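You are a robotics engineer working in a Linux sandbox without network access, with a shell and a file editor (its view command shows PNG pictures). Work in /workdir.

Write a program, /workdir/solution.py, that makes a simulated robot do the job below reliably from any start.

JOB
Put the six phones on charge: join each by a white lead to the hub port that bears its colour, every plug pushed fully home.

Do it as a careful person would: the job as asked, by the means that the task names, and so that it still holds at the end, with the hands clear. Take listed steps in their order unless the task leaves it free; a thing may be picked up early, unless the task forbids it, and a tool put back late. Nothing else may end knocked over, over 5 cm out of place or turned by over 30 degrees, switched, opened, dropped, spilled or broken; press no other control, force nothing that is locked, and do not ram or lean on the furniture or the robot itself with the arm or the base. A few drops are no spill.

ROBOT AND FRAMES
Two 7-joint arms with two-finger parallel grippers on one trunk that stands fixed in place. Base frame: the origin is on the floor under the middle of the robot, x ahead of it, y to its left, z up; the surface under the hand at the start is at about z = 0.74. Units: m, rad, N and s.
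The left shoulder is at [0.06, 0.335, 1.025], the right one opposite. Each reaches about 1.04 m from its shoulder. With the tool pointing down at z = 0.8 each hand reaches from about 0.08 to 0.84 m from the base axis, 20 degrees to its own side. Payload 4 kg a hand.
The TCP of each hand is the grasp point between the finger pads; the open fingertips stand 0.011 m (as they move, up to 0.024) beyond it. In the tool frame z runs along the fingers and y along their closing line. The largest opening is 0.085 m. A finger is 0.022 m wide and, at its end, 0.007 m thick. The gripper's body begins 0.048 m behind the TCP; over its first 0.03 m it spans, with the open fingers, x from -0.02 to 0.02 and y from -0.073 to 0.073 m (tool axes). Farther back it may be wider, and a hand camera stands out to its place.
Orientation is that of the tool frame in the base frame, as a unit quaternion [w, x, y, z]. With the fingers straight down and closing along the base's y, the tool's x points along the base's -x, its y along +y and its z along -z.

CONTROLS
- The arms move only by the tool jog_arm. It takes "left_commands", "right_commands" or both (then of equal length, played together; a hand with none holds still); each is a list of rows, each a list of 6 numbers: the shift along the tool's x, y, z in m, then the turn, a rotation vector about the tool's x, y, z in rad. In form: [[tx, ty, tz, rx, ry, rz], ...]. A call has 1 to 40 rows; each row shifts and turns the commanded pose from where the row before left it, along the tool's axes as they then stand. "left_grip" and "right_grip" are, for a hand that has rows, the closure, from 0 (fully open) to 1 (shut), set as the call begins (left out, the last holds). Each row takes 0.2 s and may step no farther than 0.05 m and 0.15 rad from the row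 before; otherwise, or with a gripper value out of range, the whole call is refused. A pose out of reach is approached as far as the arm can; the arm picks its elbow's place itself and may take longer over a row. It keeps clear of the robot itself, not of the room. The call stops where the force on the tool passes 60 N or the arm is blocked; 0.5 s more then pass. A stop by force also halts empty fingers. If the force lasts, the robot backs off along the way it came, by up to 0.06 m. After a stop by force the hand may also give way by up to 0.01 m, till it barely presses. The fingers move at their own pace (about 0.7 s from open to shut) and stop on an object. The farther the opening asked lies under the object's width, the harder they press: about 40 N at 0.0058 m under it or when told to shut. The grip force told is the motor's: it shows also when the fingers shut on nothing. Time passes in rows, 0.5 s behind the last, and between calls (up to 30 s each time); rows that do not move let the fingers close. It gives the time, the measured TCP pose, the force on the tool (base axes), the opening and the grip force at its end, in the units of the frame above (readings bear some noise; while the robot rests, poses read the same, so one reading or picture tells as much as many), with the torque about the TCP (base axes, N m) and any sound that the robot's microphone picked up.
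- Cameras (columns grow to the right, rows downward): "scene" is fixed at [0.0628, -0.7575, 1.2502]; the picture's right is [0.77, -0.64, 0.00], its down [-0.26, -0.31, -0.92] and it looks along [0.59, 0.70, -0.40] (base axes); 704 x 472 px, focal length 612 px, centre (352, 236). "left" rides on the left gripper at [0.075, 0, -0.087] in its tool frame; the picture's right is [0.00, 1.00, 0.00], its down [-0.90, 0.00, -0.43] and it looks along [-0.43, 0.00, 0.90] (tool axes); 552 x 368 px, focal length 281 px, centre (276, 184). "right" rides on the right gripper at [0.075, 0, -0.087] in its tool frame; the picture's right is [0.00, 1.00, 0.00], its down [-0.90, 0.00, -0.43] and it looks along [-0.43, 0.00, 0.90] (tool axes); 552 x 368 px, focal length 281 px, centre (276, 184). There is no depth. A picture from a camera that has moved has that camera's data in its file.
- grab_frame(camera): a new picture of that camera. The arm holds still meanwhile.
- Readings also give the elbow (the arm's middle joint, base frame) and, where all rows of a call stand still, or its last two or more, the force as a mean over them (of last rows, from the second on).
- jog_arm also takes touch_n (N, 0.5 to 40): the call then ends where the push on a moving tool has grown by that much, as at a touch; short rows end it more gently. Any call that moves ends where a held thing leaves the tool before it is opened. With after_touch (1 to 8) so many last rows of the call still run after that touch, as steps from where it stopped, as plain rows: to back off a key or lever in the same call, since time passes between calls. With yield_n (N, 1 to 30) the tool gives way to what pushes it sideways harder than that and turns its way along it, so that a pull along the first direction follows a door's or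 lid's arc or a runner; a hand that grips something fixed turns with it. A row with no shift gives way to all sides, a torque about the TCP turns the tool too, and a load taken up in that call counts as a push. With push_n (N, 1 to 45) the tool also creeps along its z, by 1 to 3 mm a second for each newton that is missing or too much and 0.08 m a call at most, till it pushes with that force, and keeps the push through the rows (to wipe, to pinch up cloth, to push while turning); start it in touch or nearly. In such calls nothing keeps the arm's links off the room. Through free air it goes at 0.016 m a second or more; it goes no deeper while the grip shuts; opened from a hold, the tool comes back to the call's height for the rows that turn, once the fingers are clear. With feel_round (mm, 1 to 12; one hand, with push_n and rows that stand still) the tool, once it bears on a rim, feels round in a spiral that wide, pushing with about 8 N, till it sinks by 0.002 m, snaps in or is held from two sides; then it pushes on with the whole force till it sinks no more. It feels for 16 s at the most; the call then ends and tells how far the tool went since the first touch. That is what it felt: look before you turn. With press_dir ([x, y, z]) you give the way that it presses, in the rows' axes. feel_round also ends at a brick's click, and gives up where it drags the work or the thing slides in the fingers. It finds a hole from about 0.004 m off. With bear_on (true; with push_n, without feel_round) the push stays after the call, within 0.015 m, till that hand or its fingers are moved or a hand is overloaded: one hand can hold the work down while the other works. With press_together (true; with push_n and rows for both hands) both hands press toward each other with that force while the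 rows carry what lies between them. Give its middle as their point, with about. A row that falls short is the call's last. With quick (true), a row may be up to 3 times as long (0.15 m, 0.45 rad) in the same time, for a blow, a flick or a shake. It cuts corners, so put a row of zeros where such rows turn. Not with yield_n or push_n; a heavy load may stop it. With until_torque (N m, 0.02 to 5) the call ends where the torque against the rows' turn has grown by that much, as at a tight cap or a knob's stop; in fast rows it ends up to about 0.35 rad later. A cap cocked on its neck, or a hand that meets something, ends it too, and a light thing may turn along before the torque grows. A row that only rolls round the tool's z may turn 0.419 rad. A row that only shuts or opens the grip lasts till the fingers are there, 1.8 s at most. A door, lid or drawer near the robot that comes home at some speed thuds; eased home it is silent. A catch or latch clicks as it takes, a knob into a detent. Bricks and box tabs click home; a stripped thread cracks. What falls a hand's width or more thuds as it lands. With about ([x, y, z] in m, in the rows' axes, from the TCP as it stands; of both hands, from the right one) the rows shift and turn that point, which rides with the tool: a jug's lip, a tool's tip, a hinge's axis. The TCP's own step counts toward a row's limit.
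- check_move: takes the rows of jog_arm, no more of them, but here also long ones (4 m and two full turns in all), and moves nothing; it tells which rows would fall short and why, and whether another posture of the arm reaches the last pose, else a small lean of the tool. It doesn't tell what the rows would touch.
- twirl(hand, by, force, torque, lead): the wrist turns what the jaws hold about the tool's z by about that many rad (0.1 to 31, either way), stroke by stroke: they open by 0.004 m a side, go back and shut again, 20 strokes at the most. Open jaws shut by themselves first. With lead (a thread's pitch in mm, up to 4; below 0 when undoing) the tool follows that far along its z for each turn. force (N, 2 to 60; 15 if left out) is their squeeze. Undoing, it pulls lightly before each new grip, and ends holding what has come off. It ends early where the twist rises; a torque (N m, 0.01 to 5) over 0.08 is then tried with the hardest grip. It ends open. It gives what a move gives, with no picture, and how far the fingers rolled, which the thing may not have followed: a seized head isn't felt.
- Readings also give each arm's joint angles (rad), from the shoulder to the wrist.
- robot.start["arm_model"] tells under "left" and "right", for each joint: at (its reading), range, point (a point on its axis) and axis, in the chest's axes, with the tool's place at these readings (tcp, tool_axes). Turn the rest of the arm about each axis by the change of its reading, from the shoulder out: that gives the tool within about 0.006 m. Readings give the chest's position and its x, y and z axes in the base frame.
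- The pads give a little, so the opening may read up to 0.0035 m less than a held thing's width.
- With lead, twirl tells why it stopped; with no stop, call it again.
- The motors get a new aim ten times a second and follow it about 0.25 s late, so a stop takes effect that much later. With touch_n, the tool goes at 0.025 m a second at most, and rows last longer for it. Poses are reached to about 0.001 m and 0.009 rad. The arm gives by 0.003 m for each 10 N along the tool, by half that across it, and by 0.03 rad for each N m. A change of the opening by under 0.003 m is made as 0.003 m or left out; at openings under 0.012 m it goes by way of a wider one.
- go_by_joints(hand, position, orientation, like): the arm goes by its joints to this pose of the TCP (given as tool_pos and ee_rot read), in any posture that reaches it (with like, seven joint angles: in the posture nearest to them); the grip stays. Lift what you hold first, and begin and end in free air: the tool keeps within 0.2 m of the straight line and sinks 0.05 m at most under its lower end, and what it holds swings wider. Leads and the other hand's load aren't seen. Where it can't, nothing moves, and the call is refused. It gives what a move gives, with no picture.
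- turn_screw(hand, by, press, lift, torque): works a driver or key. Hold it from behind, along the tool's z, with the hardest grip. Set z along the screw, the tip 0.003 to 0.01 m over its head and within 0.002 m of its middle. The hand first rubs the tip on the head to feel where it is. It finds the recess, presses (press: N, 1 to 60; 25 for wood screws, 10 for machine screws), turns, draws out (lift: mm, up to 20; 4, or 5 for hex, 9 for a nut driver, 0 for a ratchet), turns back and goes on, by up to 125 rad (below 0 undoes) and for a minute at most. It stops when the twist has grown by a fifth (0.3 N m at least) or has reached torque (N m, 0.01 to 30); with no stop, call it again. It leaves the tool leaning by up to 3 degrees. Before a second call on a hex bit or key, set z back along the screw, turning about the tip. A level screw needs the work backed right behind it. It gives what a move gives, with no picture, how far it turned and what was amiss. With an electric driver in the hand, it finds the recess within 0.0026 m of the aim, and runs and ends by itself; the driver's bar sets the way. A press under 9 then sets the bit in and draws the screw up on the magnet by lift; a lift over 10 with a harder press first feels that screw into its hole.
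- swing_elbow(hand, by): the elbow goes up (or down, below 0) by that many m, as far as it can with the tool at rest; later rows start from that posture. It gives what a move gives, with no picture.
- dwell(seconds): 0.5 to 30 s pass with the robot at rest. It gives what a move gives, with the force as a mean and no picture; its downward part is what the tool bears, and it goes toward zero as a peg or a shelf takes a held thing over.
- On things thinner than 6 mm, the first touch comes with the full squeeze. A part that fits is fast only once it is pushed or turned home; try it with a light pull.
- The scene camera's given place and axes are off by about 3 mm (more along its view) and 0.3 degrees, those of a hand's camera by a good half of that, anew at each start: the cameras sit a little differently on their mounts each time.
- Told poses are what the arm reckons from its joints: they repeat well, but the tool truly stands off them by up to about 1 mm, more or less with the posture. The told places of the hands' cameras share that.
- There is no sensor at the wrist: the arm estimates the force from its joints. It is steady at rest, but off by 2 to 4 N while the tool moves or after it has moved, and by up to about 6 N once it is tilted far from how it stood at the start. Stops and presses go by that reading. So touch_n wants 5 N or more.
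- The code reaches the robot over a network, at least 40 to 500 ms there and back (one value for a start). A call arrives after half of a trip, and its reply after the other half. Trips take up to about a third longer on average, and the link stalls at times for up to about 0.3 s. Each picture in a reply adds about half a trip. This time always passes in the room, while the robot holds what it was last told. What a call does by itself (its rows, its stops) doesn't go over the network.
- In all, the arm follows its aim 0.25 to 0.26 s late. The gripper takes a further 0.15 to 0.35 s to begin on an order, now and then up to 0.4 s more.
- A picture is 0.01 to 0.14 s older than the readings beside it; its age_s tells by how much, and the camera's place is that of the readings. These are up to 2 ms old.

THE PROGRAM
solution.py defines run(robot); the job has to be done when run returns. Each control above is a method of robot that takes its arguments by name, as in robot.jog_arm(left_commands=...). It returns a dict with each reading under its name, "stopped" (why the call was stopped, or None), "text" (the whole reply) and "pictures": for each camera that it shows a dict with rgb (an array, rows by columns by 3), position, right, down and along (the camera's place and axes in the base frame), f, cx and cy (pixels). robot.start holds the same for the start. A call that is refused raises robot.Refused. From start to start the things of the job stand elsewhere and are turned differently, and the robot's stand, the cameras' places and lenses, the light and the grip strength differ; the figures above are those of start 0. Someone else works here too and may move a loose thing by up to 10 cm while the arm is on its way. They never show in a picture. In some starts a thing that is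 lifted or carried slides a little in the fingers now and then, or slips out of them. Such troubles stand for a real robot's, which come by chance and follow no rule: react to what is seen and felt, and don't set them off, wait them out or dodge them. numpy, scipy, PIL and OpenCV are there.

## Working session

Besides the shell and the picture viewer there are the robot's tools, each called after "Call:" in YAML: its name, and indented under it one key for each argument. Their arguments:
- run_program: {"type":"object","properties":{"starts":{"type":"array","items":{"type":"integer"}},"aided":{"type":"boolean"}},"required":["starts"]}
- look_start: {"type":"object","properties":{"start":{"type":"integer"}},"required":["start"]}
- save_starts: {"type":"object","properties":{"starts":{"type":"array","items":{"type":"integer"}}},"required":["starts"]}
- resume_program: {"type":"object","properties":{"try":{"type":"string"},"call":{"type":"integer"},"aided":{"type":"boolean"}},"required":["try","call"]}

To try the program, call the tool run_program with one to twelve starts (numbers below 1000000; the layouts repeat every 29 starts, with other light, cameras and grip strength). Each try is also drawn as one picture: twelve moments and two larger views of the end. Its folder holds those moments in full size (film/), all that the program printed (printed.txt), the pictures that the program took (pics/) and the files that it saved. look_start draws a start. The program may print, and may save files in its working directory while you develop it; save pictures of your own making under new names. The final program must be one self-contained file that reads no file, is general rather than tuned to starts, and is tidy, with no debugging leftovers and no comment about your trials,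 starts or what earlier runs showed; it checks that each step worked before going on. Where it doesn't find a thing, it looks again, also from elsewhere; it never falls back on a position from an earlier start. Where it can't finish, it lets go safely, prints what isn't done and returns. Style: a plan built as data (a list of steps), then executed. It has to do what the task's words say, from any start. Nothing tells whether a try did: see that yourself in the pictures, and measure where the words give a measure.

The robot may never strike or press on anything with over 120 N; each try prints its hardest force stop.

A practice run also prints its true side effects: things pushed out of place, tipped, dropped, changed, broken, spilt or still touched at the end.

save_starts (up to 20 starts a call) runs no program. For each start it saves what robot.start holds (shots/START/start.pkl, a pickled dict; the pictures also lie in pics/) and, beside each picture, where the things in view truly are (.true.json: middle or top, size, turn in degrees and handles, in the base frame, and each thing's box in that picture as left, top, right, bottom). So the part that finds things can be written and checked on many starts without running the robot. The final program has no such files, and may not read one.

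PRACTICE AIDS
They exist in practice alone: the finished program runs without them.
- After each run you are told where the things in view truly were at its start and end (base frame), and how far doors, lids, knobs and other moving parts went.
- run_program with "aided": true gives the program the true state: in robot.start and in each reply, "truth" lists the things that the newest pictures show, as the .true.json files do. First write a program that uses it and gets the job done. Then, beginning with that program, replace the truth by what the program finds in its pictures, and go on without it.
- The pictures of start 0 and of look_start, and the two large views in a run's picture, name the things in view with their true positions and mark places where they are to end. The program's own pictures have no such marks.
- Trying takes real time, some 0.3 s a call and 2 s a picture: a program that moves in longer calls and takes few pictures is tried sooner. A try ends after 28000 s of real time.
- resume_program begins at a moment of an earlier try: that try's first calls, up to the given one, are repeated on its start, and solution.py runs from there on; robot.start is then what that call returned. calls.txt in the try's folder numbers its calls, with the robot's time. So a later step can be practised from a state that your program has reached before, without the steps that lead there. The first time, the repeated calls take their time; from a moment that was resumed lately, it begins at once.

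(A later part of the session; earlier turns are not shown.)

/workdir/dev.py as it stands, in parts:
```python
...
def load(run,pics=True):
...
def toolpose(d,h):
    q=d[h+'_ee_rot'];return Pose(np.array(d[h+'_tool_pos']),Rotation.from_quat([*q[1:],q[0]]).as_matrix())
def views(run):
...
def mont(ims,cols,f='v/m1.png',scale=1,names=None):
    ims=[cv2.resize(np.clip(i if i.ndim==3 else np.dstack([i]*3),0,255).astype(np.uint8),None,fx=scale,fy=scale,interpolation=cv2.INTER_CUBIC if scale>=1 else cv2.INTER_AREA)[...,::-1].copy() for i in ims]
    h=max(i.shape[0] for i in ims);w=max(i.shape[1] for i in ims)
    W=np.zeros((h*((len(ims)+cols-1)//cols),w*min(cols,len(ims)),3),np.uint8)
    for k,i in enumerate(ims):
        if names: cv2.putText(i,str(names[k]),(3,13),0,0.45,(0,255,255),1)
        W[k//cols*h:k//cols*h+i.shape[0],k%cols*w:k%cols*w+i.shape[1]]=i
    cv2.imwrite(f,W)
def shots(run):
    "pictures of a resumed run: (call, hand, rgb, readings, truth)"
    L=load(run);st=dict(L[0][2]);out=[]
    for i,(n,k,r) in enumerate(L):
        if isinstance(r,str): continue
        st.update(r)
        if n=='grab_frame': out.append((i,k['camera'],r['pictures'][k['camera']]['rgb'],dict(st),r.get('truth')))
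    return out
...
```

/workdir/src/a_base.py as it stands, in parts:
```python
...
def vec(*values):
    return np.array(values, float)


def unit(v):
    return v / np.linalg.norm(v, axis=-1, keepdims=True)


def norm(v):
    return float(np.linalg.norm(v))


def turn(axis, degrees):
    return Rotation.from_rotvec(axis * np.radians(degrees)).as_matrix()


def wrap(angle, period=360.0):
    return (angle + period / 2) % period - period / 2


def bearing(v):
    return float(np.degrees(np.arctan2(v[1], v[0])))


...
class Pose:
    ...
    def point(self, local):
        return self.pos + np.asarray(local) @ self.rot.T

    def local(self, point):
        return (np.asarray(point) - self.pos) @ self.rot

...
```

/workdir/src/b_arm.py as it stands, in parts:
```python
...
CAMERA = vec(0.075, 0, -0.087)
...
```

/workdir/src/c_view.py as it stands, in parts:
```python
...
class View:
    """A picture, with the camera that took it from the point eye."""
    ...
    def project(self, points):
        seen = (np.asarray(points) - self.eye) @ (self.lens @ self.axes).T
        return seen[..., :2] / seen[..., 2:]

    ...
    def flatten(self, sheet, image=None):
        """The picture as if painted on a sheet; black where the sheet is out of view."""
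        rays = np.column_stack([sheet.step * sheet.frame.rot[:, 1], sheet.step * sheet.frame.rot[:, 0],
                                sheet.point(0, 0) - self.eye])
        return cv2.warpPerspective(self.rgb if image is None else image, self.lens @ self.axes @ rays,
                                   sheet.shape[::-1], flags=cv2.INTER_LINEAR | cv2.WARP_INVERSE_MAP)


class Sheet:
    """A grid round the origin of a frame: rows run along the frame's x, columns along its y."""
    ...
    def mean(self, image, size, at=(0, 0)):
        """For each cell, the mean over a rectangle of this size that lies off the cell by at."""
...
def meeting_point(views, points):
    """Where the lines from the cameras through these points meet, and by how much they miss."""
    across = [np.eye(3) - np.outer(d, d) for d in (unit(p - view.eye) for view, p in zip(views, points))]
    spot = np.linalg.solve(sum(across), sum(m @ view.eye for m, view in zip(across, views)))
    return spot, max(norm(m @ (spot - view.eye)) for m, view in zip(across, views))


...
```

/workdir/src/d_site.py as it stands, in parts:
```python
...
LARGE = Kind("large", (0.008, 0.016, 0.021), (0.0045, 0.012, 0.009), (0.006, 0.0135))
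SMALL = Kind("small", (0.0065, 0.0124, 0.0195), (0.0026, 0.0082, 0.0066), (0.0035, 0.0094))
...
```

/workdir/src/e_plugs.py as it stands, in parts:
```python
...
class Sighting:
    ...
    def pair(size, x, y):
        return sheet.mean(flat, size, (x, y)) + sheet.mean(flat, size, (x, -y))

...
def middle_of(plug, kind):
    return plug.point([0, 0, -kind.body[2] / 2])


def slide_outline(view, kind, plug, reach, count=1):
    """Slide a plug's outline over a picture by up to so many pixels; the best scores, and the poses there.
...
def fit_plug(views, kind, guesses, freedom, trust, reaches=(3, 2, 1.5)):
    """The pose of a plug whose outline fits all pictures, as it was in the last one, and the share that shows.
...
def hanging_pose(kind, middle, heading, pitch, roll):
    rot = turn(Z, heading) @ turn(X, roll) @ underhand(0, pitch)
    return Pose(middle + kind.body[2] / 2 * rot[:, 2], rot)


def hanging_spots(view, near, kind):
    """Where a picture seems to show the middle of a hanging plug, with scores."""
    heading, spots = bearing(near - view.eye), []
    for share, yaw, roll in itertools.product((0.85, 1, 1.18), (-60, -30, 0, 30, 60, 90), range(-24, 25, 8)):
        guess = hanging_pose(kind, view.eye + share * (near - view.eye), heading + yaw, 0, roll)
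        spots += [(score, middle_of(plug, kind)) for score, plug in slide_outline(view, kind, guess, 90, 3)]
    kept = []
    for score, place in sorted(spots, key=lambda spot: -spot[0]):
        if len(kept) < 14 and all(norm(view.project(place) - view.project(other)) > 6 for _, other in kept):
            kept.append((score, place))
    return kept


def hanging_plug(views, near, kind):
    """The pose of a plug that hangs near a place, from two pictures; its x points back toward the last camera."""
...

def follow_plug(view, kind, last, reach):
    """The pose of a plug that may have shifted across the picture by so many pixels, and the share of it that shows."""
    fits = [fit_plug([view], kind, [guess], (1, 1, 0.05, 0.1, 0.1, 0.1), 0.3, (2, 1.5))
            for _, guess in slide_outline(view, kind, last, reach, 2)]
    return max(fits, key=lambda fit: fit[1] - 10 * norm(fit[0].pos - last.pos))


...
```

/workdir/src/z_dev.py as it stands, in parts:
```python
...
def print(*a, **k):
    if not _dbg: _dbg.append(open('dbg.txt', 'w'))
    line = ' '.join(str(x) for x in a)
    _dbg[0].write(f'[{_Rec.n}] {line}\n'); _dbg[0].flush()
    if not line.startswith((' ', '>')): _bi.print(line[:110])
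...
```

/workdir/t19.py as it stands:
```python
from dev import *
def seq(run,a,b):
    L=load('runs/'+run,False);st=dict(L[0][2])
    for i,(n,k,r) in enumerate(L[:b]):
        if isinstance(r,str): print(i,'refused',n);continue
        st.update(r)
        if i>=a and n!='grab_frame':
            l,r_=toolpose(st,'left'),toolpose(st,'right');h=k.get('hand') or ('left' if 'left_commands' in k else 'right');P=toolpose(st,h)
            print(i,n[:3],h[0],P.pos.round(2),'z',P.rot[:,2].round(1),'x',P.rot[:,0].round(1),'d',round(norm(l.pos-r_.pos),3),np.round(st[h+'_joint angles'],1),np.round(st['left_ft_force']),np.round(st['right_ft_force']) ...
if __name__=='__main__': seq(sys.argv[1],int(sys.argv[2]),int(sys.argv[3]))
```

```bash
cd /workdir && cut -c1-130 runs/020_start2/dbg.txt; python3 - <<'EOF'
import cv2
from dev import *
ims=[cv2.imread(f)[...,::-1] for f in sorted(glob.glob('runs/020_start2/film/*.png'))[:12]]
print(len(ims),ims[0].shape)
mont([i[:,:330] for i in ims],6,scale=.65)
EOF
```

```text
[2] pulled 6 0 0.055 [-1.9  3.4 -1.2] [-0.4 -0.6 -3.1] True
[14]    hang left [ -4. -17. -16.] ypr [-11.  17.  -5.]
[14]     far 0.91 err [-0.  -0.6 -1.4] yaw 3 tilt 18/19
[16]     near 0.84 err [ 0.1 -1.  -1.4] yaw 3 tilt 18/19
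[18]     near 0.69 err [-0.4 -1.8 -1.4] yaw 3 tilt 18/20
[20]     held 0.7 err [-0.  -2.2 -1. ] yaw 2 tilt 18/19 moved [ 0.8 -0.3  0.4] grip [ 0.8  0.3 -5.9] lean 41
[22] pulled 12 0 0.041 [-1.1  1.4  3.2] [-1.  -0.8 -6.2] True
[34]    hang left [ -8. -22. -31.] ypr [-2. 16. -3.]
[34]     far 0.89 err [ 0.3 -0.8 -0.8] yaw 2 tilt 16/17
[34]    presenting anew -2 [-0.008 -0.022 -0.031]
[41]    hang left [ 3. -1.  1.] ypr [-2. 15. -4.]
[41]     far 0.9 err [ 0.1 -0.4 -1.1] yaw 2 tilt 16/17
[43]     near 0.84 err [ 0.3 -1.  -1.1] yaw 2 tilt 16/17
[45]     near 0.76 err [-0.7 -1.7 -1.1] yaw 1 tilt 15/18
[48]     held 0.64 err [-0.  -1.6 -1.1] yaw 1 tilt 15/17 moved [-1.2  0.1 -0.6] grip [ 1.  -0.1 -2.7] lean 39
[50] pulled 6 35 0.021 [-2.1  3.5  1.9] [-0.7  0.4 -4. ] True
[65]    hang left [ 5.  1. -4.] ypr [ 1.  4. -3.]
[65]     far 0.87 err [-0.3 -0.1 -0.9] yaw 3 tilt 5/6
[67]     near 0.85 err [-0.1 -0.6 -0.9] yaw 3 tilt 5/6
[69]     near 0.66 err [-0.2 -1.9 -0.9] yaw 3 tilt 5/6
[71]     held 0.59 err [-0.1 -1.6 -1.2] yaw 3 tilt 5/6 moved [0.4 0.4 0.2] grip [ 1.1 -0.4 -4.5] lean 35
12 (400, 640, 3)
```

```bash
cd /workdir
grep -n "hang\|>" runs/019_start3/dbg.txt | sed -n '/580/,$p' | head -8 | cut -c1-90;  grep -n "plugs" runs/019_start7/dbg.txt | cut -c1-200; python3 - <<'EOF'
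from dev import *
ims=[];names=[]
for run,ids in (('019_start3',None),('019_start7',None)):
    S=shots('runs/'+run);D=open(f'runs/{run}/dbg.txt').read().split('\n')
    n=[int(l[1:l.index(']')]) for l in D if 'USING' in l];pl=[int(l[1:l.index(']')]) for l in D if ' plugs ' in l and 'hold' not in l]
    k=n[4] if run[-1]=='3' else n[0]
    p=max(x for x in pl if x<k)
    for i,h,rgb,st,tr in S:
        if i==p: ims.append(rgb);names.append(f'{run} {i}')
        if i==k: ims.append(cv2.resize(rgb[70:254,138:414],None,fx=2,fy=2));names.append(i)
mont(ims,2,names=names)
EOF
```

```text
206:[580]    hang left [-14. -69.  36.] ypr [-88.  -2.  30.]
210:[583] take its other plug: the hanging plug was lost from sight
211:[583] > take its other plug 1350.5
216:[601] > hold both plugs tip first 1391.5
218:[616]    hang right [ 3.  7. 21.] ypr [70. -2.  3.]
221:[623]    hang right [ 1.  3. -2.] ypr [32. -2.  3.]
226:[630] > hold both plugs tip first 1474.7
230:[651]    hang left [17. 18. 39.] ypr [-57.  -4.  -8.]
2:[13]   plugs left [0.717 0.13 ] 28 0.97 0.00 c-1.49; [0.641 0.087] 26 0.96 0.00 c-1.56; [0.626 0.173] 4 0.89 0.00 c-1.32;
9:[40] > hold both plugs tip first 95.9
54:[138]   plugs left [0.717 0.129] 28 0.96 0.00 c-1.47; [0.625 0.173] 4 0.88 0.00 c-1.31;
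```

View /workdir/v/m1.png

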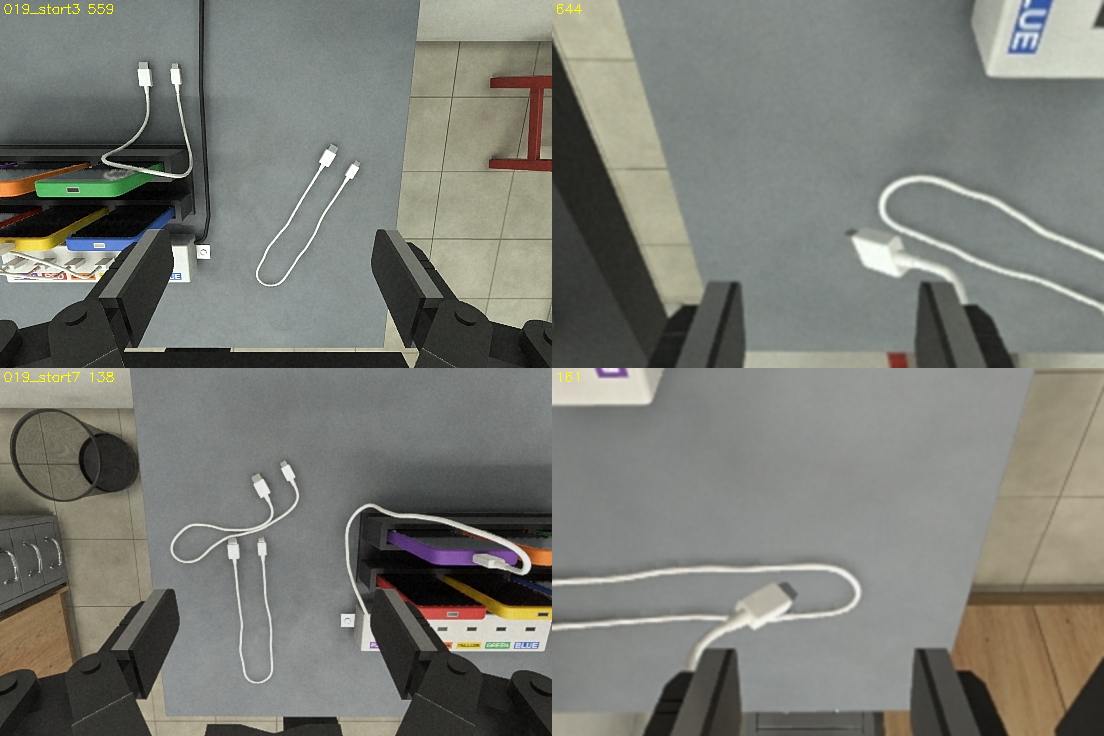

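```bash
cd /workdir && cat > t21.py <<'EOF'
# hanging sightings: build cache (python3 t21.py make run...) / test
from dev import *
import dev,os
from multiprocessing import Pool
def raw(v): return (dict(rgb=v.rgb.astype(np.uint8),right=v.axes[0],down=v.axes[1],along=v.axes[2],f=v.lens[0,0],cx=v.lens[0,2]+.5,cy=v.lens[1,2]+.5),v.eye)
def make(run):
    L=load('runs/'+run,False);V=views('runs/'+run);out=[]
    for k in range(len(V)-1):
        a,b=V[k],V[k+1];h=a[1];kind=LARGE if h=='left' else SMALL
        if b[1]==h and L[a[0]-1][0]=='dwell' and L[b[0]-1][0]=='dwell' and L[a[0]-1][1]['seconds']>2 and a[4]:
            P=toolpose(b[3],h);d=P.rot[:,2]*(1,1,0);near=P.point(CAMERA)-.17*(Z-unit(d))
            T=[min([x for x in g[4] if x['name'].startswith(kind.name) and x['centre'][2]>.755],key=lambda x:norm(np.array(x['centre'])-near),default=None) for g in (a,b)]
            if T[1] and norm(np.array(T[1]['centre'])-near)<.12: out.append((run,b[0],kind.name,near,[raw(a[2]),raw(b[2])],T))
    pickle.dump(out,open(f'/tmp/hang_{run}.pkl','wb'));return len(out)
def data():
    D=[];seen=[]
    for f in sorted(glob.glob('/tmp/hang_*.pkl')):
        for d in pickle.load(open(f,'rb')):
            key=(d[0],d[2],d[5][1]['yaw']//4,(d[5][1].get('tilt') or 0)//4,round(d[3][1],2))
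            if key not in seen: seen.append(key);D.append(d)
    return D
def test(d):
    run,i,kn,near,R,T=d;kind=LARGE if kn=='large' else SMALL;V=[View(*r) for r in R];t=time.time()
    p=hanging_plug(V,near,kind);x=T[1];sw=(np.array(x['centre'])-T[0]['centre'])*1e3 if T[0] else None
    if p is None: return 99,f'{run} {i} {kn} NONE {x["yaw"]} {x.get("tilt")}',time.time()-t,0
    e=(p.point([0,0,-.011])-x['centre'])*1e3;ey=wrap(bearing(p.rot[:,1])-x['yaw'],180);tl=np.degrees(np.arccos(-p.rot[2,2]))
    return max(norm(e),abs(ey)/3,abs(tl-(x.get('tilt') or 0))/2),f'{run} {i} {kn} sh {hanging_plug.share:.2f} e {e.round(1)} yaw {wrap(x["yaw"],180):.0f}{ey:+.0f} tilt {tl:.0f}/{x.get("tilt")} sway {sw}',time.time()-t,hanging_plug.share
if __name__=='__main__':
    if sys.argv[1:2]==['make']:
        for r in sys.argv[2:]: print(r,make(r))
    else:
        D=data()
        with Pool(2) as P: R=P.map(test,D,1)
        for r in R:
            if r[0]>3.2: print(r[1])
        print(len(R),'median',np.median([r[0] for r in R]).round(2),'p90',np.percentile([r[0] for r in R],90).round(2),'time',np.mean([r[2] for r in R]).round(1),'min good share',min(r[3] for r in R if r[0]<3.2))
EOF
export OMP_NUM_THREADS=1 OPENBLAS_NUM_THREADS=1; python3 t21.py make 019_start0 019_start1 019_start2 019_start3 019_start4 019_start7 016_start0 016_start1 016_start2 && python3 t21.py
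```

```text
019_start0 12
019_start1 18
019_start2 14
019_start3 26
019_start4 15
019_start7 8
016_start0 10
016_start1 7
016_start2 2
016_start0 556 small sh 0.87 e [ 0.7  2.7 -3.1] yaw 86+2 tilt 16/19 sway [0. 0. 0.]
016_start1 252 small sh 0.49 e [-51.   78.8   8.1] yaw -89+22 tilt 15/57 sway [0. 0. 0.]
016_start1 382 small sh 0.69 e [-1.2  3.3 -0.9] yaw -60+3 tilt 37/50 sway [0. 0. 0.]
016_start2 34 small sh 0.85 e [-0.2  2.7 -3.6] yaw 9+2 tilt 0/1 sway [-1. -1.  0.]
016_start2 55 large sh 0.82 e [-0.2 -2.9 -1.5] yaw -21+3 tilt 12/13 sway [0. 0. 0.]
019_start0 34 small sh 0.92 e [-0.4  3.  -2.8] yaw 9+2 tilt 1/1 sway [1. 0. 0.]
019_start0 530 large NONE 176.0 4
019_start0 576 small sh 0.85 e [ 0.5  4.6 -3.6] yaw 23+6 tilt 17/18 sway [0. 0. 0.]
019_start1 57 large sh 0.83 e [ 0.3 -3.6 -3.4] yaw -34+3 tilt 3/3 sway [0. 0. 0.]
019_start1 219 large sh 0.83 e [-0.3 -3.  -2.5] yaw -46+2 tilt 4/4 sway [0. 0. 0.]
019_start1 350 large sh 0.83 e [-0.3  4.   3.7] yaw -53-4 tilt 2/4 sway [0. 0. 0.]
019_start1 487 small sh 0.65 e [-0.3 -4.3  3.5] yaw 48+13 tilt 2/3 sway [0. 0. 0.]
019_start3 460 small sh 0.86 e [ 0.   2.7 -1.7] yaw 28-2 tilt 5/5 sway [0. 0. 0.]
019_start3 593 large NONE -149.0 18
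019_start3 616 small sh 0.84 e [-0.2 -2.5  2.4] yaw 70+0 tilt 3/2 sway [0. 0. 0.]
019_start3 644 large NONE 115.0 51
019_start3 651 large sh 0.45 e [ 8.2 23.3 38.9] yaw -34-20 tilt 18/50 sway [0. 0. 0.]
019_start3 664 large NONE 113.0 50
019_start3 671 large NONE 147.0 50
019_start3 684 large NONE 113.0 50
019_start3 691 large sh 0.45 e [ 7.5 17.3 34.4] yaw -33+82 tilt 25/50 sway [0. 0. 0.]
019_start4 58 large sh 0.77 e [0.5 5.  3.7] yaw -54-4 tilt 2/3 sway [0. 0. 0.]
019_start4 316 small sh 0.67 e [-0.  -1.4  3.2] yaw 50+6 tilt 1/4 sway [0. 0. 0.]
019_start4 451 small sh 0.52 e [-16.2  37.7  38.8] yaw -54-39 tilt 18/20 sway [0. 0. 0.]
019_start7 161 small NONE -21.0 44
019_start7 176 small NONE -22.0 45
019_start7 189 small NONE -21.0 45
76 median 2.13 p90 99.0 time 3.5 min good share 0.7034081463730775
```

```bash
cd /workdir && cat > ins.py <<'EOF'
import re,sys,glob
for f in sorted(glob.glob(f'runs/{sys.argv[1]}_start*/dbg.txt')):
    T=open(f).read();o=[]
    for part in re.split(r'\[\d+\] > ',T):
        if part.startswith('plug into'):
            n=len(re.findall(r' aim ',part));none=len(re.findall('aim None',part));c=[float(x) for x in re.findall(r' aim .* ([\d.]+)\n',part)]
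            P=re.findall(r'push \[(.*?)\] \[(.*?)\]',part);w=part.split()
            h=re.findall(r'held ([\d.]+) (?:err \[(.*?)\])?',part)
            o.append(f"{w[2][:2]}{w[3][:2]} n{n}"+(f' none{none}' if none else '')+(' NOHOLE' if 'hole None' in part else '')+(f' c{min(c):.1f}' if c else '')+(f" F{max(float(p[1].split()[2]) for p in P):.0f} d{-float(P[-1][0].split()[2]):.1f}" if P else '')+(f" s{min(float(x[0]) for x in h):.1f}" if h else '')+(' STUCK' if 'STUCK' in part else '')+(' NOSNAP' if 'snap' not in part else ''))
    print(f[5:-8],'|'.join(o));x=re.findall(r'\[(\d+)\] +(heard (?!snap).*|STOPPED.{60})',T)
    if x: print('   ',x[:8])
EOF
python3 ins.py 019
```

```text
019_start0 thpu n1 c0.3 F20 d6.3 s0.7|thpu n1 c0.6 F19 d8.8 s0.7|thre n1 c0.4 F16 d6.4 s0.6|thre n1 c0.6 F21 d8.6 s0.6|thor n1 c0.4 F16 d6.6 s0.7|thor n1 c0.5 F20 d9.0 s0.6|thye n1 c0.3 F16 d6.2 s0.8|thye n1 c0.7 F20 d9.1 s0.7|thgr n3 none2 c0.1 F19 d6.3 s0.7|thgr n2 c0.7 F18 d8.8 s0.6
019_start1 thpu n1 c0.2 F16 d5.2 s0.7|thpu n5 none1 c0.1 F52 d8.5 s0.5 STUCK|thre n1 c0.2 F17 d6.3 s0.6|thre n1 c0.6 F15 d8.8 s0.5|thor n1 c0.3 F18 d6.5 s0.6|thor n1 c0.5 F22 d9.0 s0.6|thye n1 c0.3 F16 d6.6 s0.5|thye n1 c0.5 F31 d8.5 s0.6|thgr n1 c0.2 F19 d6.4 s0.6|thgr n1 c0.6 F21 d8.8 s0.5|thbl n1 c0.3 F18 d6.3 s0.7|thbl n1 c0.6 F15 d9.2 s0.5
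019_start2 
019_start3 thpu n1 c0.5 F18 d6.5 s0.7|thpu n1 c0.4 F16 d9.0 s0.5|thre n1 c0.5 F19 d6.4 s0.6|thre n1 c0.4 F23 d9.1 s0.5|thor n1 c0.5 F17 d6.1 s0.7|thor n1 c0.4 F17 d8.5 s0.5|thye n2 none1 c0.1 F19 d6.6 s0.6|thye n0 NOSNAP|thye n1 c0.3 F17 d8.9 s0.6
019_start4 thpu n1 c0.6 F18 d6.6 s0.7|thpu n1 c0.4 F16 d8.8 s0.5|thre n1 c0.6 F16 d6.5 s0.7|thre n1 c0.4 F17 d8.5 s0.5|thor n1 c0.6 F21 d6.3 s0.7|thor n1 c0.4 F16 d8.8 s0.5|thye n1 c0.6 F16 d6.5 s0.7|thye n1 c0.3 F22 d8.9 s0.6|thgr n1 c0.4 F19 d6.5 s0.7|thgr n1 c0.4 F21 d8.9 s0.5
    [('369', 'heard pop go_by_joints 758.2')]
019_start7 thpu n1 c0.2 F23 d6.9 s0.7|thpu n0 NOSNAP|thpu n1 c0.5 F21 d8.8 s0.5
```

```bash
cd /workdir && grep -n ">\|REFUSED\|heard" runs/019_start4/dbg.txt | sed -n '/\[3[0-9][0-9]\]/p' | cut -c1-100; python3 t19.py 019_start4 362 374 | cut -c1-150;  python3 - <<'EOF'
from dev import *
S=shots('runs/019_start4')
sel=[s for s in S if 255<s[0]<400]
sel=[s for s in sel if s[0]>=345 or s[0]<275]
print([s[0] for s in sel])
sel=sel[-9:]
mont([s[2] for s in sel],3,names=[s[0] for s in sel],scale=.8)
EOF
```

```text
106:[305]    REFUSED go_by_joints it found no way there; nothing moved
116:[329] > plug into the orange phone 689.1
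117:[334]    REFUSED go_by_joints it found no way there; nothing moved
118:[337]    REFUSED go_by_joints it found no way there; nothing moved
129:[357]    heard snap jog_arm 729.6
132:[363] > plug into the orange port 734.6
133:[367]    REFUSED go_by_joints it found no way there; nothing moved
134:[369]    heard pop go_by_joints 758.2
145:[389]    heard snap jog_arm 779.8
147:[395] > pick a lead up 786.6
47 refused go_by_joints
109 refused go_by_joints
178 refused go_by_joints
236 refused go_by_joints
298 refused go_by_joints
305 refused go_by_joints
334 refused go_by_joints
337 refused go_by_joints
362 jog r [ 0.47 -0.05  1.01] z [ 0.6 -0.  -0.8] x [-0.8 -0.  -0.6] d 0.245 [ 0.5  0.3 -0.5  1.9 -2.2 -0.8 -1.5] [0. 0. 1.] [-0. -2.  2.]
364 go_ r [ 0.42 -0.17  1.05] z [ 0.4  0.4 -0.8] x [-0.6 -0.6 -0.6] d 0.365 [ 1.9  0.4  2.2  2.2 -1.   1.1 -1.6] [-0.  0. -1.] [ 1. -1. -0.]
365 go_ r [ 0.37 -0.3   1.1 ] z [ 0.   0.6 -0.8] x [-0.  -0.8 -0.6] d 0.497 [ 1.7 -0.2  2.   1.8 -0.4  1.5 -1.2] [ 1.  2. -1.] [ 3. -0.  2.]
366 go_ l [0.4  0.12 0.99] z [ 0.4 -0.4 -0.8] x [-0.6  0.5 -0.6] d 0.432 [ 2.   0.3  1.9  2.3 -1.1  0.7 -1.8] [ 1.  1. -1.] [ 3. -0.  1.]
367 refused go_by_joints
368 go_ l [0.46 0.06 0.97] z [ 0.6 -0.3 -0.8] x [-0.6  0.4 -0.7] d 0.388 [ 1.4  0.2  0.9  2.3 -1.6  0.1 -1.7] [-0.  2. -1.] [ 0. -1.  1.]
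369 go_ l [0.4  0.04 0.95] z [ 0.5 -0.2 -0.8] x [-0.8  0.3 -0.6] d 0.373 [ 0.9  0.2  0.   2.2 -2.1 -0.4 -1.5] [ 1.  1. -1.] [-0. -2.  1.]
370 go_ l [ 0.39 -0.03  0.92] z [ 0.6 -0.  -0.8] x [-0.8  0.  -0.6] d 0.325 [ 0.9  0.5 -0.4  2.  -2.  -0.9 -2. ] [-1.  1.  0.] [ 2. -2.  2.]
371 go_ l [ 0.39 -0.03  0.9 ] z [ 0.6 -0.  -0.8] x [-0.8  0.  -0.6] d 0.334 [ 0.9  0.5 -0.4  2.  -2.  -0.8 -2.1] [-1.  1.  0.] [ 2. -2.  2.]
373 go_ l [ 0.37 -0.03  0.84] z [ 0.6  0.  -0.8] x [-0.8 -0.  -0.6] d 0.372 [ 1.   0.6 -0.3  2.1 -1.8 -0.8 -2.4] [ 0.  2. -1.] [ 2. -1.  2.]
[257, 260, 265, 269, 272, 345, 350, 360, 363, 372, 374, 379, 391, 394, 399]
```

View /workdir/v/m1.png

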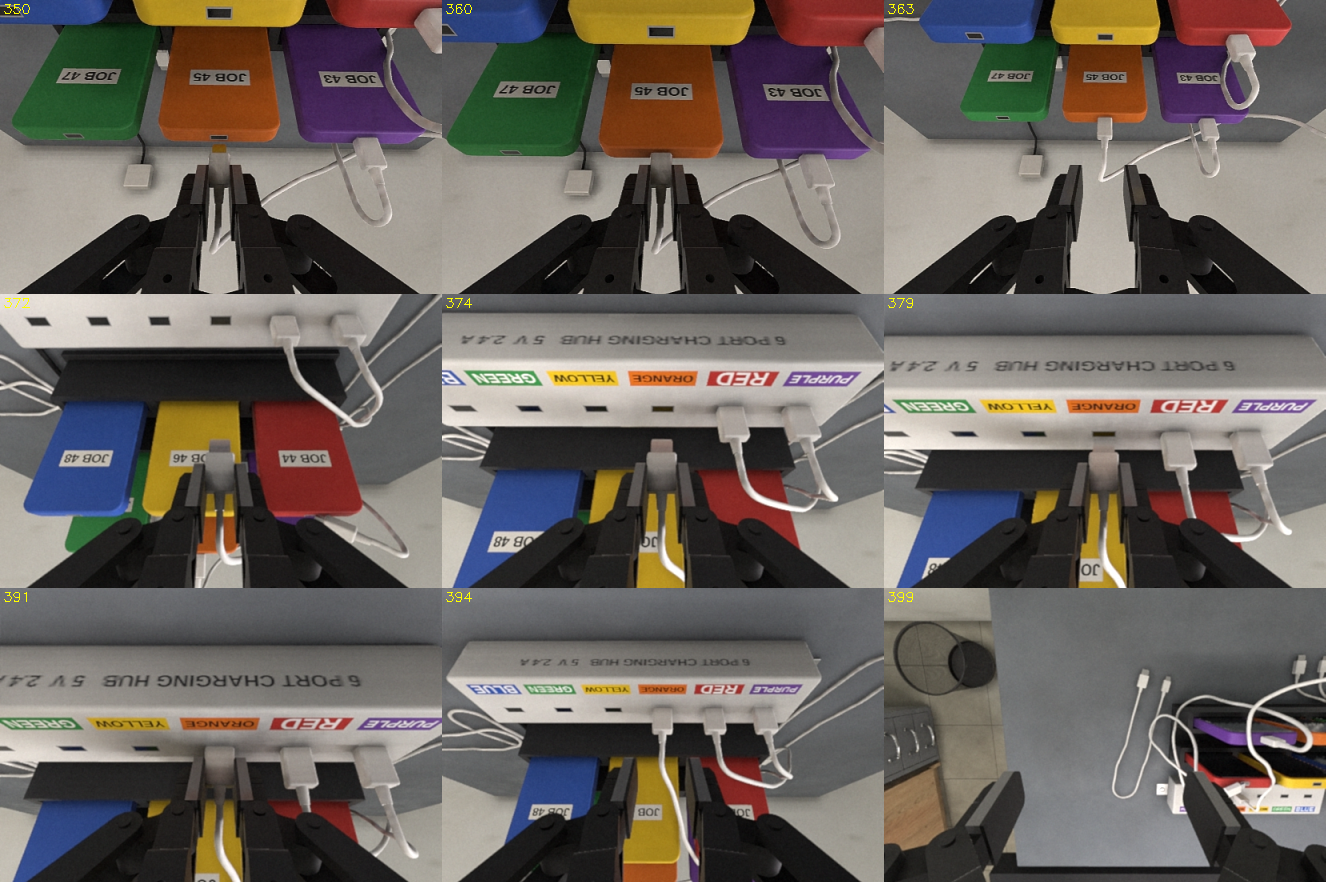

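```bash
cd /workdir && for s in 0 4; do tail -n 32 runs/019_start$s/dbg.txt | grep -v "push\|held\|REFUSED\|> " | cut -c1-170 | tail -n 14; done; python3 - <<'EOF'
from dev import *
ims=[];names=[]
for run,lo in (('019_start0',660),('019_start4',670)):
    S=[s for s in shots('runs/'+run) if s[0]>lo];print([(s[0],s[1][0]) for s in S])
EOF
```

```text
[715] pick a lead up: the fingers missed the plug
[719]   plugs left
[723]   plugs right [ 0.746 -0.194] 0 0.93 0.00 c2.89;
[731]    width 0.0
[733] pick a lead up: the fingers missed the plug
[737]   plugs left
[741]   plugs right [ 0.746 -0.193] 2 0.94 0.00 c4.88;
[743] pick a lead up: the left arm has no safe way to [0.767 0.049 1.047]
[747]   plugs left
[751]   plugs right [ 0.746 -0.194] 2 0.94 0.00 c4.87;
[753] pick a lead up: the left arm has no safe way to [0.767 0.049 1.047]
[757]   plugs left
[761]   plugs right [ 0.746 -0.193] 2 0.91 0.00 c4.94;
[763] pick a lead up: the left arm has no safe way to [0.767 0.049 1.047]
[712] pick a lead up: the fingers missed the plug
[716]   plugs left
[720]   plugs right [ 0.508 -0.458] -82 0.92 0.27 c3.50; [ 0.685 -0.5  ] -167 0.75 0.32 c2.07;
[723] pick a lead up: the plug is not where it was
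[727]   plugs left
[731]   plugs right [ 0.509 -0.458] -82 0.92 0.23 c3.40; [ 0.684 -0.5  ] -167 0.74 0.31 c4.06; [ 0.409 -0.504] 47 0.71 0.12 c-0.48;
[734] pick a lead up: the plug is not where it was
[738]   plugs left
[742]   plugs right [ 0.508 -0.459] -84 0.94 0.24 c3.39; [ 0.684 -0.501] -167 0.70 0.25 c3.95;
[747]   plugs left
[756]   plugs right
[760]   plugs left
[764]   plugs right [ 0.189 -0.057] 85 0.76 0.09 c-0.78;
[767] pick a lead up: the plug is not where it was
[(673, 'l'), (676, 'l'), (683, 'l'), (687, 'r'), (690, 'r'), (701, 'l'), (705, 'r'), (708, 'r'), (719, 'l'), (723, 'r'), (726, 'r'), (737, 'l'), (741, 'r'), (747, 'l'), (751, 'r'), (757, 'l'), (761, 'r')]
[(673, 'r'), (676, 'r'), (680, 'l'), (684, 'r'), (687, 'r'), (698, 'l'), (702, 'r'), (705, 'r'), (716, 'l'), (720, 'r'), (723, 'r'), (727, 'l'), (731, 'r'), (734, 'r'), (738, 'l'), (742, 'r'), (747, 'l'), (756, 'r'), (760, 'l'), (764, 'r'), (767, 'r')]
```

```bash
cd /workdir && python3 - <<'EOF'
from dev import *
ims=[];names=[]
for run,ids in (('019_start0',(705,708)),('019_start4',(684,687,702,720))):
    for s in shots('runs/'+run):
        if s[0] in ids: ims.append(s[2]);names.append(f'{run[-1]} {s[0]}')
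mont(ims,3,names=names,scale=.85)
EOF
python3 t19.py 019_start0 706 716 | grep -v refused | cut -c1-150; grep -A3 "\[68[4-9]\]" runs/019_start4/dbg.txt | cut -c1-170 | head -5; python3 - <<'EOF'
import sys;sys.path.insert(0,'/workdir')
from dev import *
L=load('/workdir/runs/019_start0',False)
for i in range(708,715): print(i,L[i][0],L[i][2]['right_tool_pos'],L[i][2]['right_ft_force'],str(L[i][2]['stopped'])[:60],L[i][2]['right_width'])
EOF
```

```text
706 jog r [ 0.67 -0.31  1.05] z [ 0.2 -0.  -1. ] x [1.  0.  0.2] d 0.627 [ 0.   0.6 -0.   1.1  0.   1.3 -0. ] [-1. -1.  1.] [-1.  1. -1.]
707 go_ r [ 0.75 -0.19  0.84] z [ 0.  0. -1.] x [1. 0. 0.] d 0.599 [ 0.2  1.2  0.   0.5 -0.   1.4 -0.2] [-1. -1.  1.] [-1.  0. -1.]
709 jog r [ 0.75 -0.19  0.79] z [ 0.  0. -1.] x [1. 0. 0.] d 0.621 [ 0.2  1.2  0.   0.6 -0.   1.3 -0.2] [-1. -1.  1.] [2. 1. 0.]
710 jog r [ 0.74 -0.19  0.77] z [ 0.  0. -1.] x [1. 0. 0.] d 0.634 [ 0.2  1.2  0.   0.6 -0.   1.3 -0.2] [-1. -1.  1.] [ 1. -0.  4.]
711 jog r [ 0.74 -0.19  0.77] z [-0. -0. -1.] x [ 1. -0. -0.] d 0.634 [ 0.2  1.2  0.   0.6 -0.   1.3 -0.2] [-1. -1.  2.] [ 0. -0.  4.]
712 jog r [ 0.74 -0.19  0.77] z [-0. -0. -1.] x [ 1.  0. -0.] d 0.633 [ 0.2  1.2  0.   0.6 -0.   1.3 -0.2] [-1. -1.  1.] [2. 0. 1.]
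713 jog r [ 0.74 -0.19  0.77] z [ 0.  0. -1.] x [1. 0. 0.] d 0.633 [ 0.2  1.2  0.   0.6 -0.   1.3 -0.2] [-1. -1.  2.] [ 1. -0.  2.]
714 jog r [ 0.74 -0.19  0.77] z [-0. -0. -1.] x [ 1.  0. -0.] d 0.633 [ 0.2  1.2  0.   0.6 -0.   1.3 -0.2] [-1. -1.  1.] [ 0. -0.  2.]
715 jog r [ 0.74 -0.19  0.85] z [ 0.  0. -1.] x [1. 0. 0.] d 0.596 [ 0.2  1.2  0.   0.5 -0.   1.5 -0.2] [-1. -1.  2.] [ 0. -1. -1.]
[684]   plugs right [ 0.508 -0.459] -82 0.86 0.47 c0.23; [ 0.685 -0.5  ] -169 0.73 0.32 c2.13;
[692]    width 0.0
[694] pick a lead up: the fingers missed the plug
[694] > pick a lead up 1387.1Traceback (most recent call last):
  File "<stdin>", line 4, in <module>
KeyError: 'right_tool_pos'
```

View /workdir/v/m1.png

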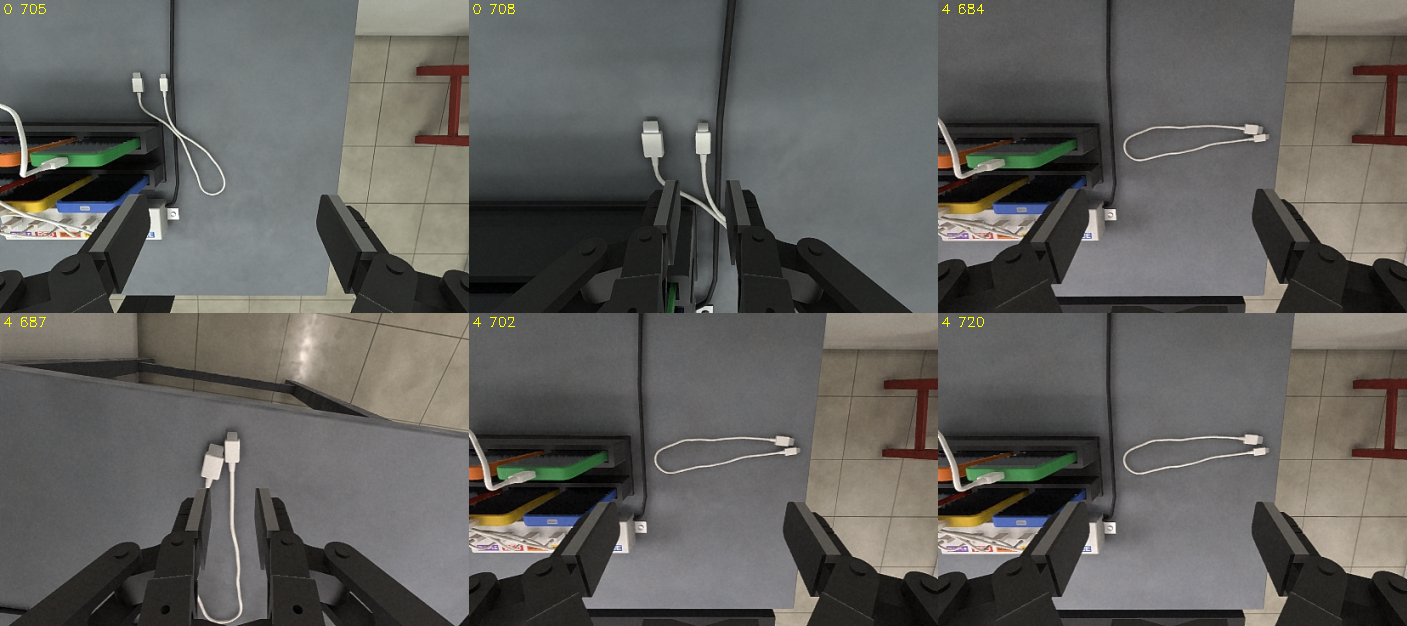

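```bash
cd /workdir && python3 - <<'EOF'
from dev import *
ims=[];names=[]
for run in ('019_start4','019_start1','019_start0'):
    D=open(f'runs/{run}/dbg.txt').read().split('\n');pl=[int(l[1:l.index(']')]) for l in D if ' plugs ' in l and '[' in l[8:]][:6]
    for i,h,v,st,tr in views('runs/'+run):
        if i in pl:
            y=.28 if h=='left' else -.36
            sh=Sheet(Pose(vec(.56,y,.742),turn(Z,180)),.26,.19,.0017);ims.append(v.flatten(sh));names.append(f'{run[-1]} {i}')
mont(ims,6,names=names)
EOF
```

```text
(no output)
```

View /workdir/v/m1.png

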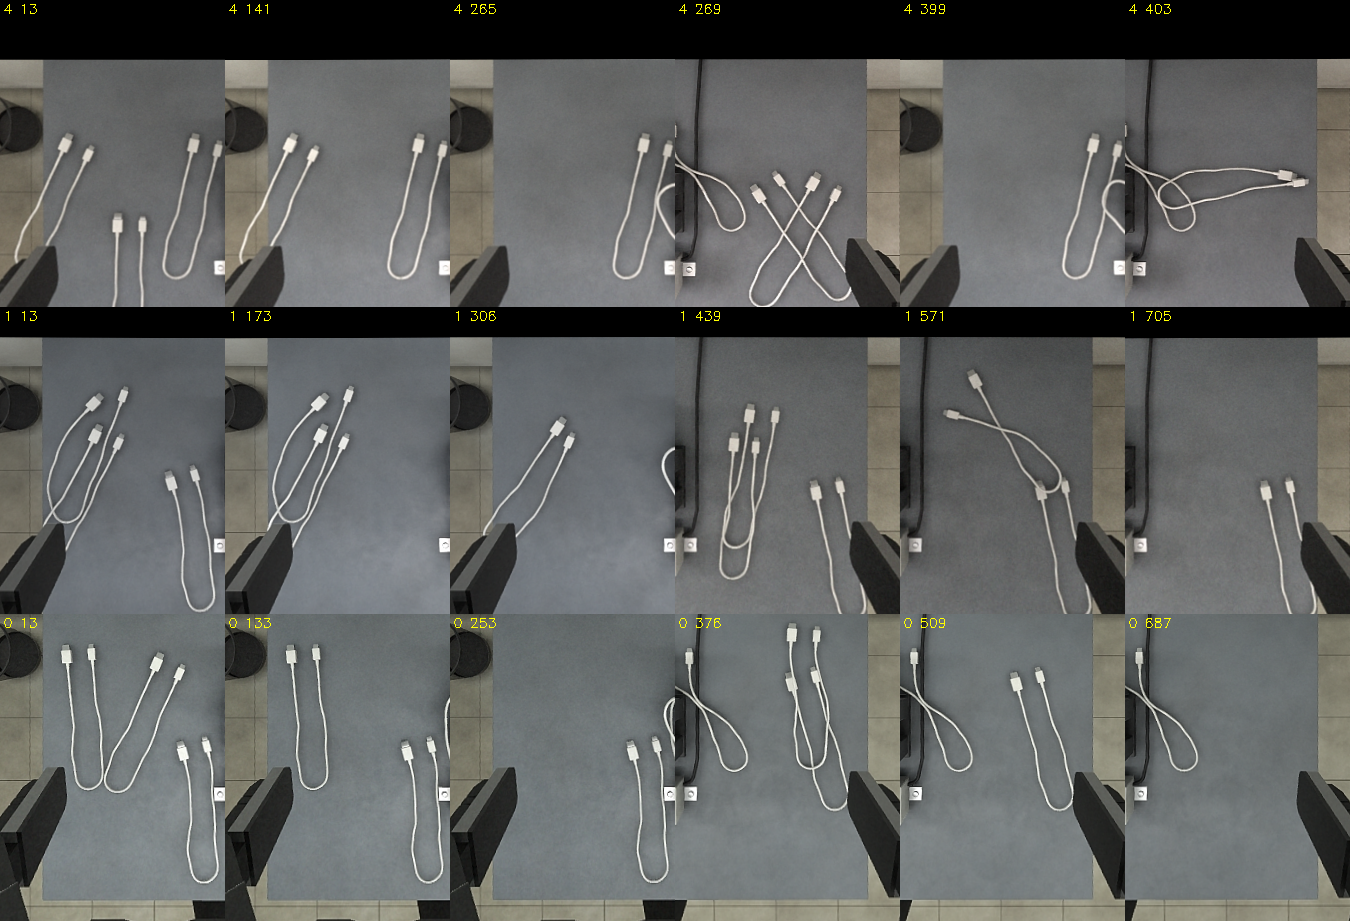

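```bash
cd /workdir
python3 - <<'EOF'
s=open('src/e_plugs.py').read()
i,j=s.index('def hanging_spots'),s.index('def follow_plug')
s=s[:i]+'''def hanging_spots(view, near, kind, tilt):
    """Where a picture seems to show the middle of a hanging plug, with scores."""
    heading, spots = bearing(near - view.eye), []
    for share, yaw, roll in itertools.product((0.85, 1, 1.18), range(-60, 91, 30), range(-tilt, tilt + 1, 10)):
        guess = hanging_pose(kind, view.eye + share * (near - view.eye), heading + yaw, 0, roll)
        spots += [(score, middle_of(plug, kind)) for score, plug in slide_outline(view, kind, guess, 90, 5)]
    kept = []
    for score, place in sorted(spots, key=lambda spot: -spot[0]):
        if all(norm(view.project(place) - view.project(other)) > 6 for _, other in kept):
            kept.append((score, place))
    return kept[:25]


def fit_hanging(views, near, kind, tilt):
    """The best fit of a plug that hangs near a place, tilted by so much at most, and the share of it that shows."""
    pairs = []
    for spots in itertools.product(*(hanging_spots(view, near, kind, tilt) for view in views)):
        scores, places = zip(*spots)
        place, miss = meeting_point(views, places)
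        if miss < 0.004 and (np.abs(place - near) < (0.1, 0.1, 0.06)).all():
            pairs.append((sum(scores) - 30 * miss, place))
    places = []
    for _, place in sorted(pairs, key=lambda pair: -pair[0]):
        if all(norm(place - other) > 0.008 for other in places):
            places.append(place)
    matches = []
    for place, yaw, pitch, roll in itertools.product(places[:3], range(-80, 81, 20), range(-tilt, tilt + 1, 20),
                                                     range(-tilt, tilt + 1, 10)):
        if np.hypot(pitch, roll) < 1.2 * tilt:
            guess = hanging_pose(kind, place, bearing(place - views[-1].eye) + yaw, pitch, roll)
            scores, plugs = zip(*(slide_outline(view, kind, guess, 6)[0] for view in views))
            matches.append((np.mean(scores), Pose(meeting_point(views, [plug.pos for plug in plugs])[0], guess.rot)))
    fits = [fit_plug(views, kind, [guess] * 2, [20] * 6, 0.6)
            for _, guess in sorted(matches, key=lambda match: -match[0])[:8]]
    return max(fits, key=lambda fit: fit[1], default=(None, 0))


def hanging_plug(views, near, kind):
    """The pose of a plug that hangs near a place, from two pictures; its x points back toward the last camera."""
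    plug, share = fit_hanging(views, near, kind, 20)
    if share < 0.75:
        plug, share = max((plug, share), fit_hanging(views, near, kind, 60), key=lambda fit: fit[1])
    hanging_plug.share = share  # DEV
    if share < 0.55:
        return None
    return plug if plug.local(views[-1].eye)[0] > 0 else plug * Pose(np.zeros(3), turn(Z, 180))


'''+s[j:]
open('src/e_plugs.py','w').write(s)
EOF
export OMP_NUM_THREADS=1 OPENBLAS_NUM_THREADS=1; sed -i 's/r\[0\]>3.2/r[0]>4.6/;s/r\[0\]<3.2/r[0]<4.6/' t21.py; python3 t21.py
```

```text
016_start0 556 small sh 0.88 e [ 1.   4.8 -5.1] yaw 86+2 tilt 16/19 sway [0. 0. 0.]
016_start1 252 small NONE 91.0 57
016_start2 34 small sh 0.85 e [-0.2  2.8 -3.7] yaw 9+2 tilt 0/1 sway [-1. -1.  0.]
019_start0 530 large sh 0.59 e [ 76.4 -16.2  16.5] yaw -4+89 tilt 25/4 sway [-37.  30.   0.]
019_start1 57 large sh 0.83 e [ 0.3 -3.8 -3.5] yaw -34+3 tilt 3/3 sway [0. 0. 0.]
019_start1 350 large sh 0.83 e [-0.3  4.   3.7] yaw -53-4 tilt 2/4 sway [0. 0. 0.]
019_start3 178 large sh 0.76 e [0.  6.8 7.1] yaw -52-5 tilt 3/4 sway [0. 0. 0.]
019_start3 453 small sh 0.80 e [ -1.5 -10.    9.9] yaw 51+7 tilt 2/5 sway [0. 0. 0.]
019_start3 644 large NONE 115.0 51
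019_start3 651 large NONE 146.0 50
019_start3 671 large NONE 147.0 50
019_start3 684 large NONE 113.0 50
019_start3 691 large NONE 147.0 50
019_start4 58 large sh 0.77 e [0.5 5.  3.7] yaw -54-4 tilt 2/3 sway [0. 0. 0.]
019_start4 451 small sh 0.58 e [-18.7  50.2  29.5] yaw -54-33 tilt 31/20 sway [0. 0. 0.]
019_start7 161 small sh 0.79 e [ 1.1  4.1 -3.5] yaw -21+8 tilt 44/44 sway [0. 0. 0.]
019_start7 176 small sh 0.78 e [ 0.9  3.9 -3.6] yaw -22+10 tilt 44/45 sway [0. 0. 0.]
019_start7 189 small sh 0.82 e [ 1.1  7.1 -6.1] yaw -21+12 tilt 44/45 sway [0. 0. 0.]
76 median 1.97 p90 37.69 time 6.0 min good share 0.6684603239931816
```

```bash
cd /workdir && cat > t22.py <<'EOF'
from t21 import *
want=[tuple(a.split(':')) for a in sys.argv[1:]];ims=[];names=[]
for d in data():
    if (d[0],str(d[1])) in want:
        run,i,kn,near,R,T=d;kind=LARGE if kn=='large' else SMALL;V=[View(*r) for r in R]
        for v,t in zip(V,T):
            c=v.project(np.array(t['centre']));sp=hanging_spots(v,near,kind,60)
            print(run,i,'true px',c.round(),[(k,round(s,2)) for k,(s,p) in enumerate(sp) if norm(v.project(p)-c)<8],'top',round(sp[0][0],2),'last',round(sp[-1][0],2))
            im=v.rgb[40:270,160:390].copy()
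            cv2.circle(im,tuple((c-(160,40)).round().astype(int).tolist()),22,(255,0,0),1);ims.append(im);names.append(f'{run[-1]} {i}')
mont(ims,4,scale=1.45,names=names)
EOF
python3 t22.py 016_start1:252 019_start0:530 019_start3:644 019_start3:671 019_start4:451 019_start3:453
```

```text
016_start1 252 true px [273. 209.] [(2, 0.24), (21, 0.11)] top 0.37 last 0.1
016_start1 252 true px [248. 203.] [(12, 0.13)] top 0.34 last 0.09
019_start0 530 true px [281. 183.] [] top 0.31 last 0.09
019_start0 530 true px [251. 154.] [(10, 0.22), (16, 0.18)] top 0.38 last 0.15
019_start3 453 true px [259. 181.] [(3, 0.39), (5, 0.27)] top 0.47 last 0.1
019_start3 453 true px [256. 175.] [(1, 0.39), (4, 0.31)] top 0.42 last 0.13
019_start3 644 true px [289. 201.] [(6, 0.16)] top 0.33 last 0.09
019_start3 644 true px [301. 194.] [] top 0.28 last 0.09
019_start3 671 true px [279. 168.] [] top 0.31 last 0.09
019_start3 671 true px [280. 167.] [(3, 0.25)] top 0.33 last 0.09
019_start4 451 true px [299. 177.] [(2, 0.35), (6, 0.2)] top 0.48 last 0.11
019_start4 451 true px [292. 187.] [(18, 0.14), (19, 0.14)] top 0.45 last 0.13
```

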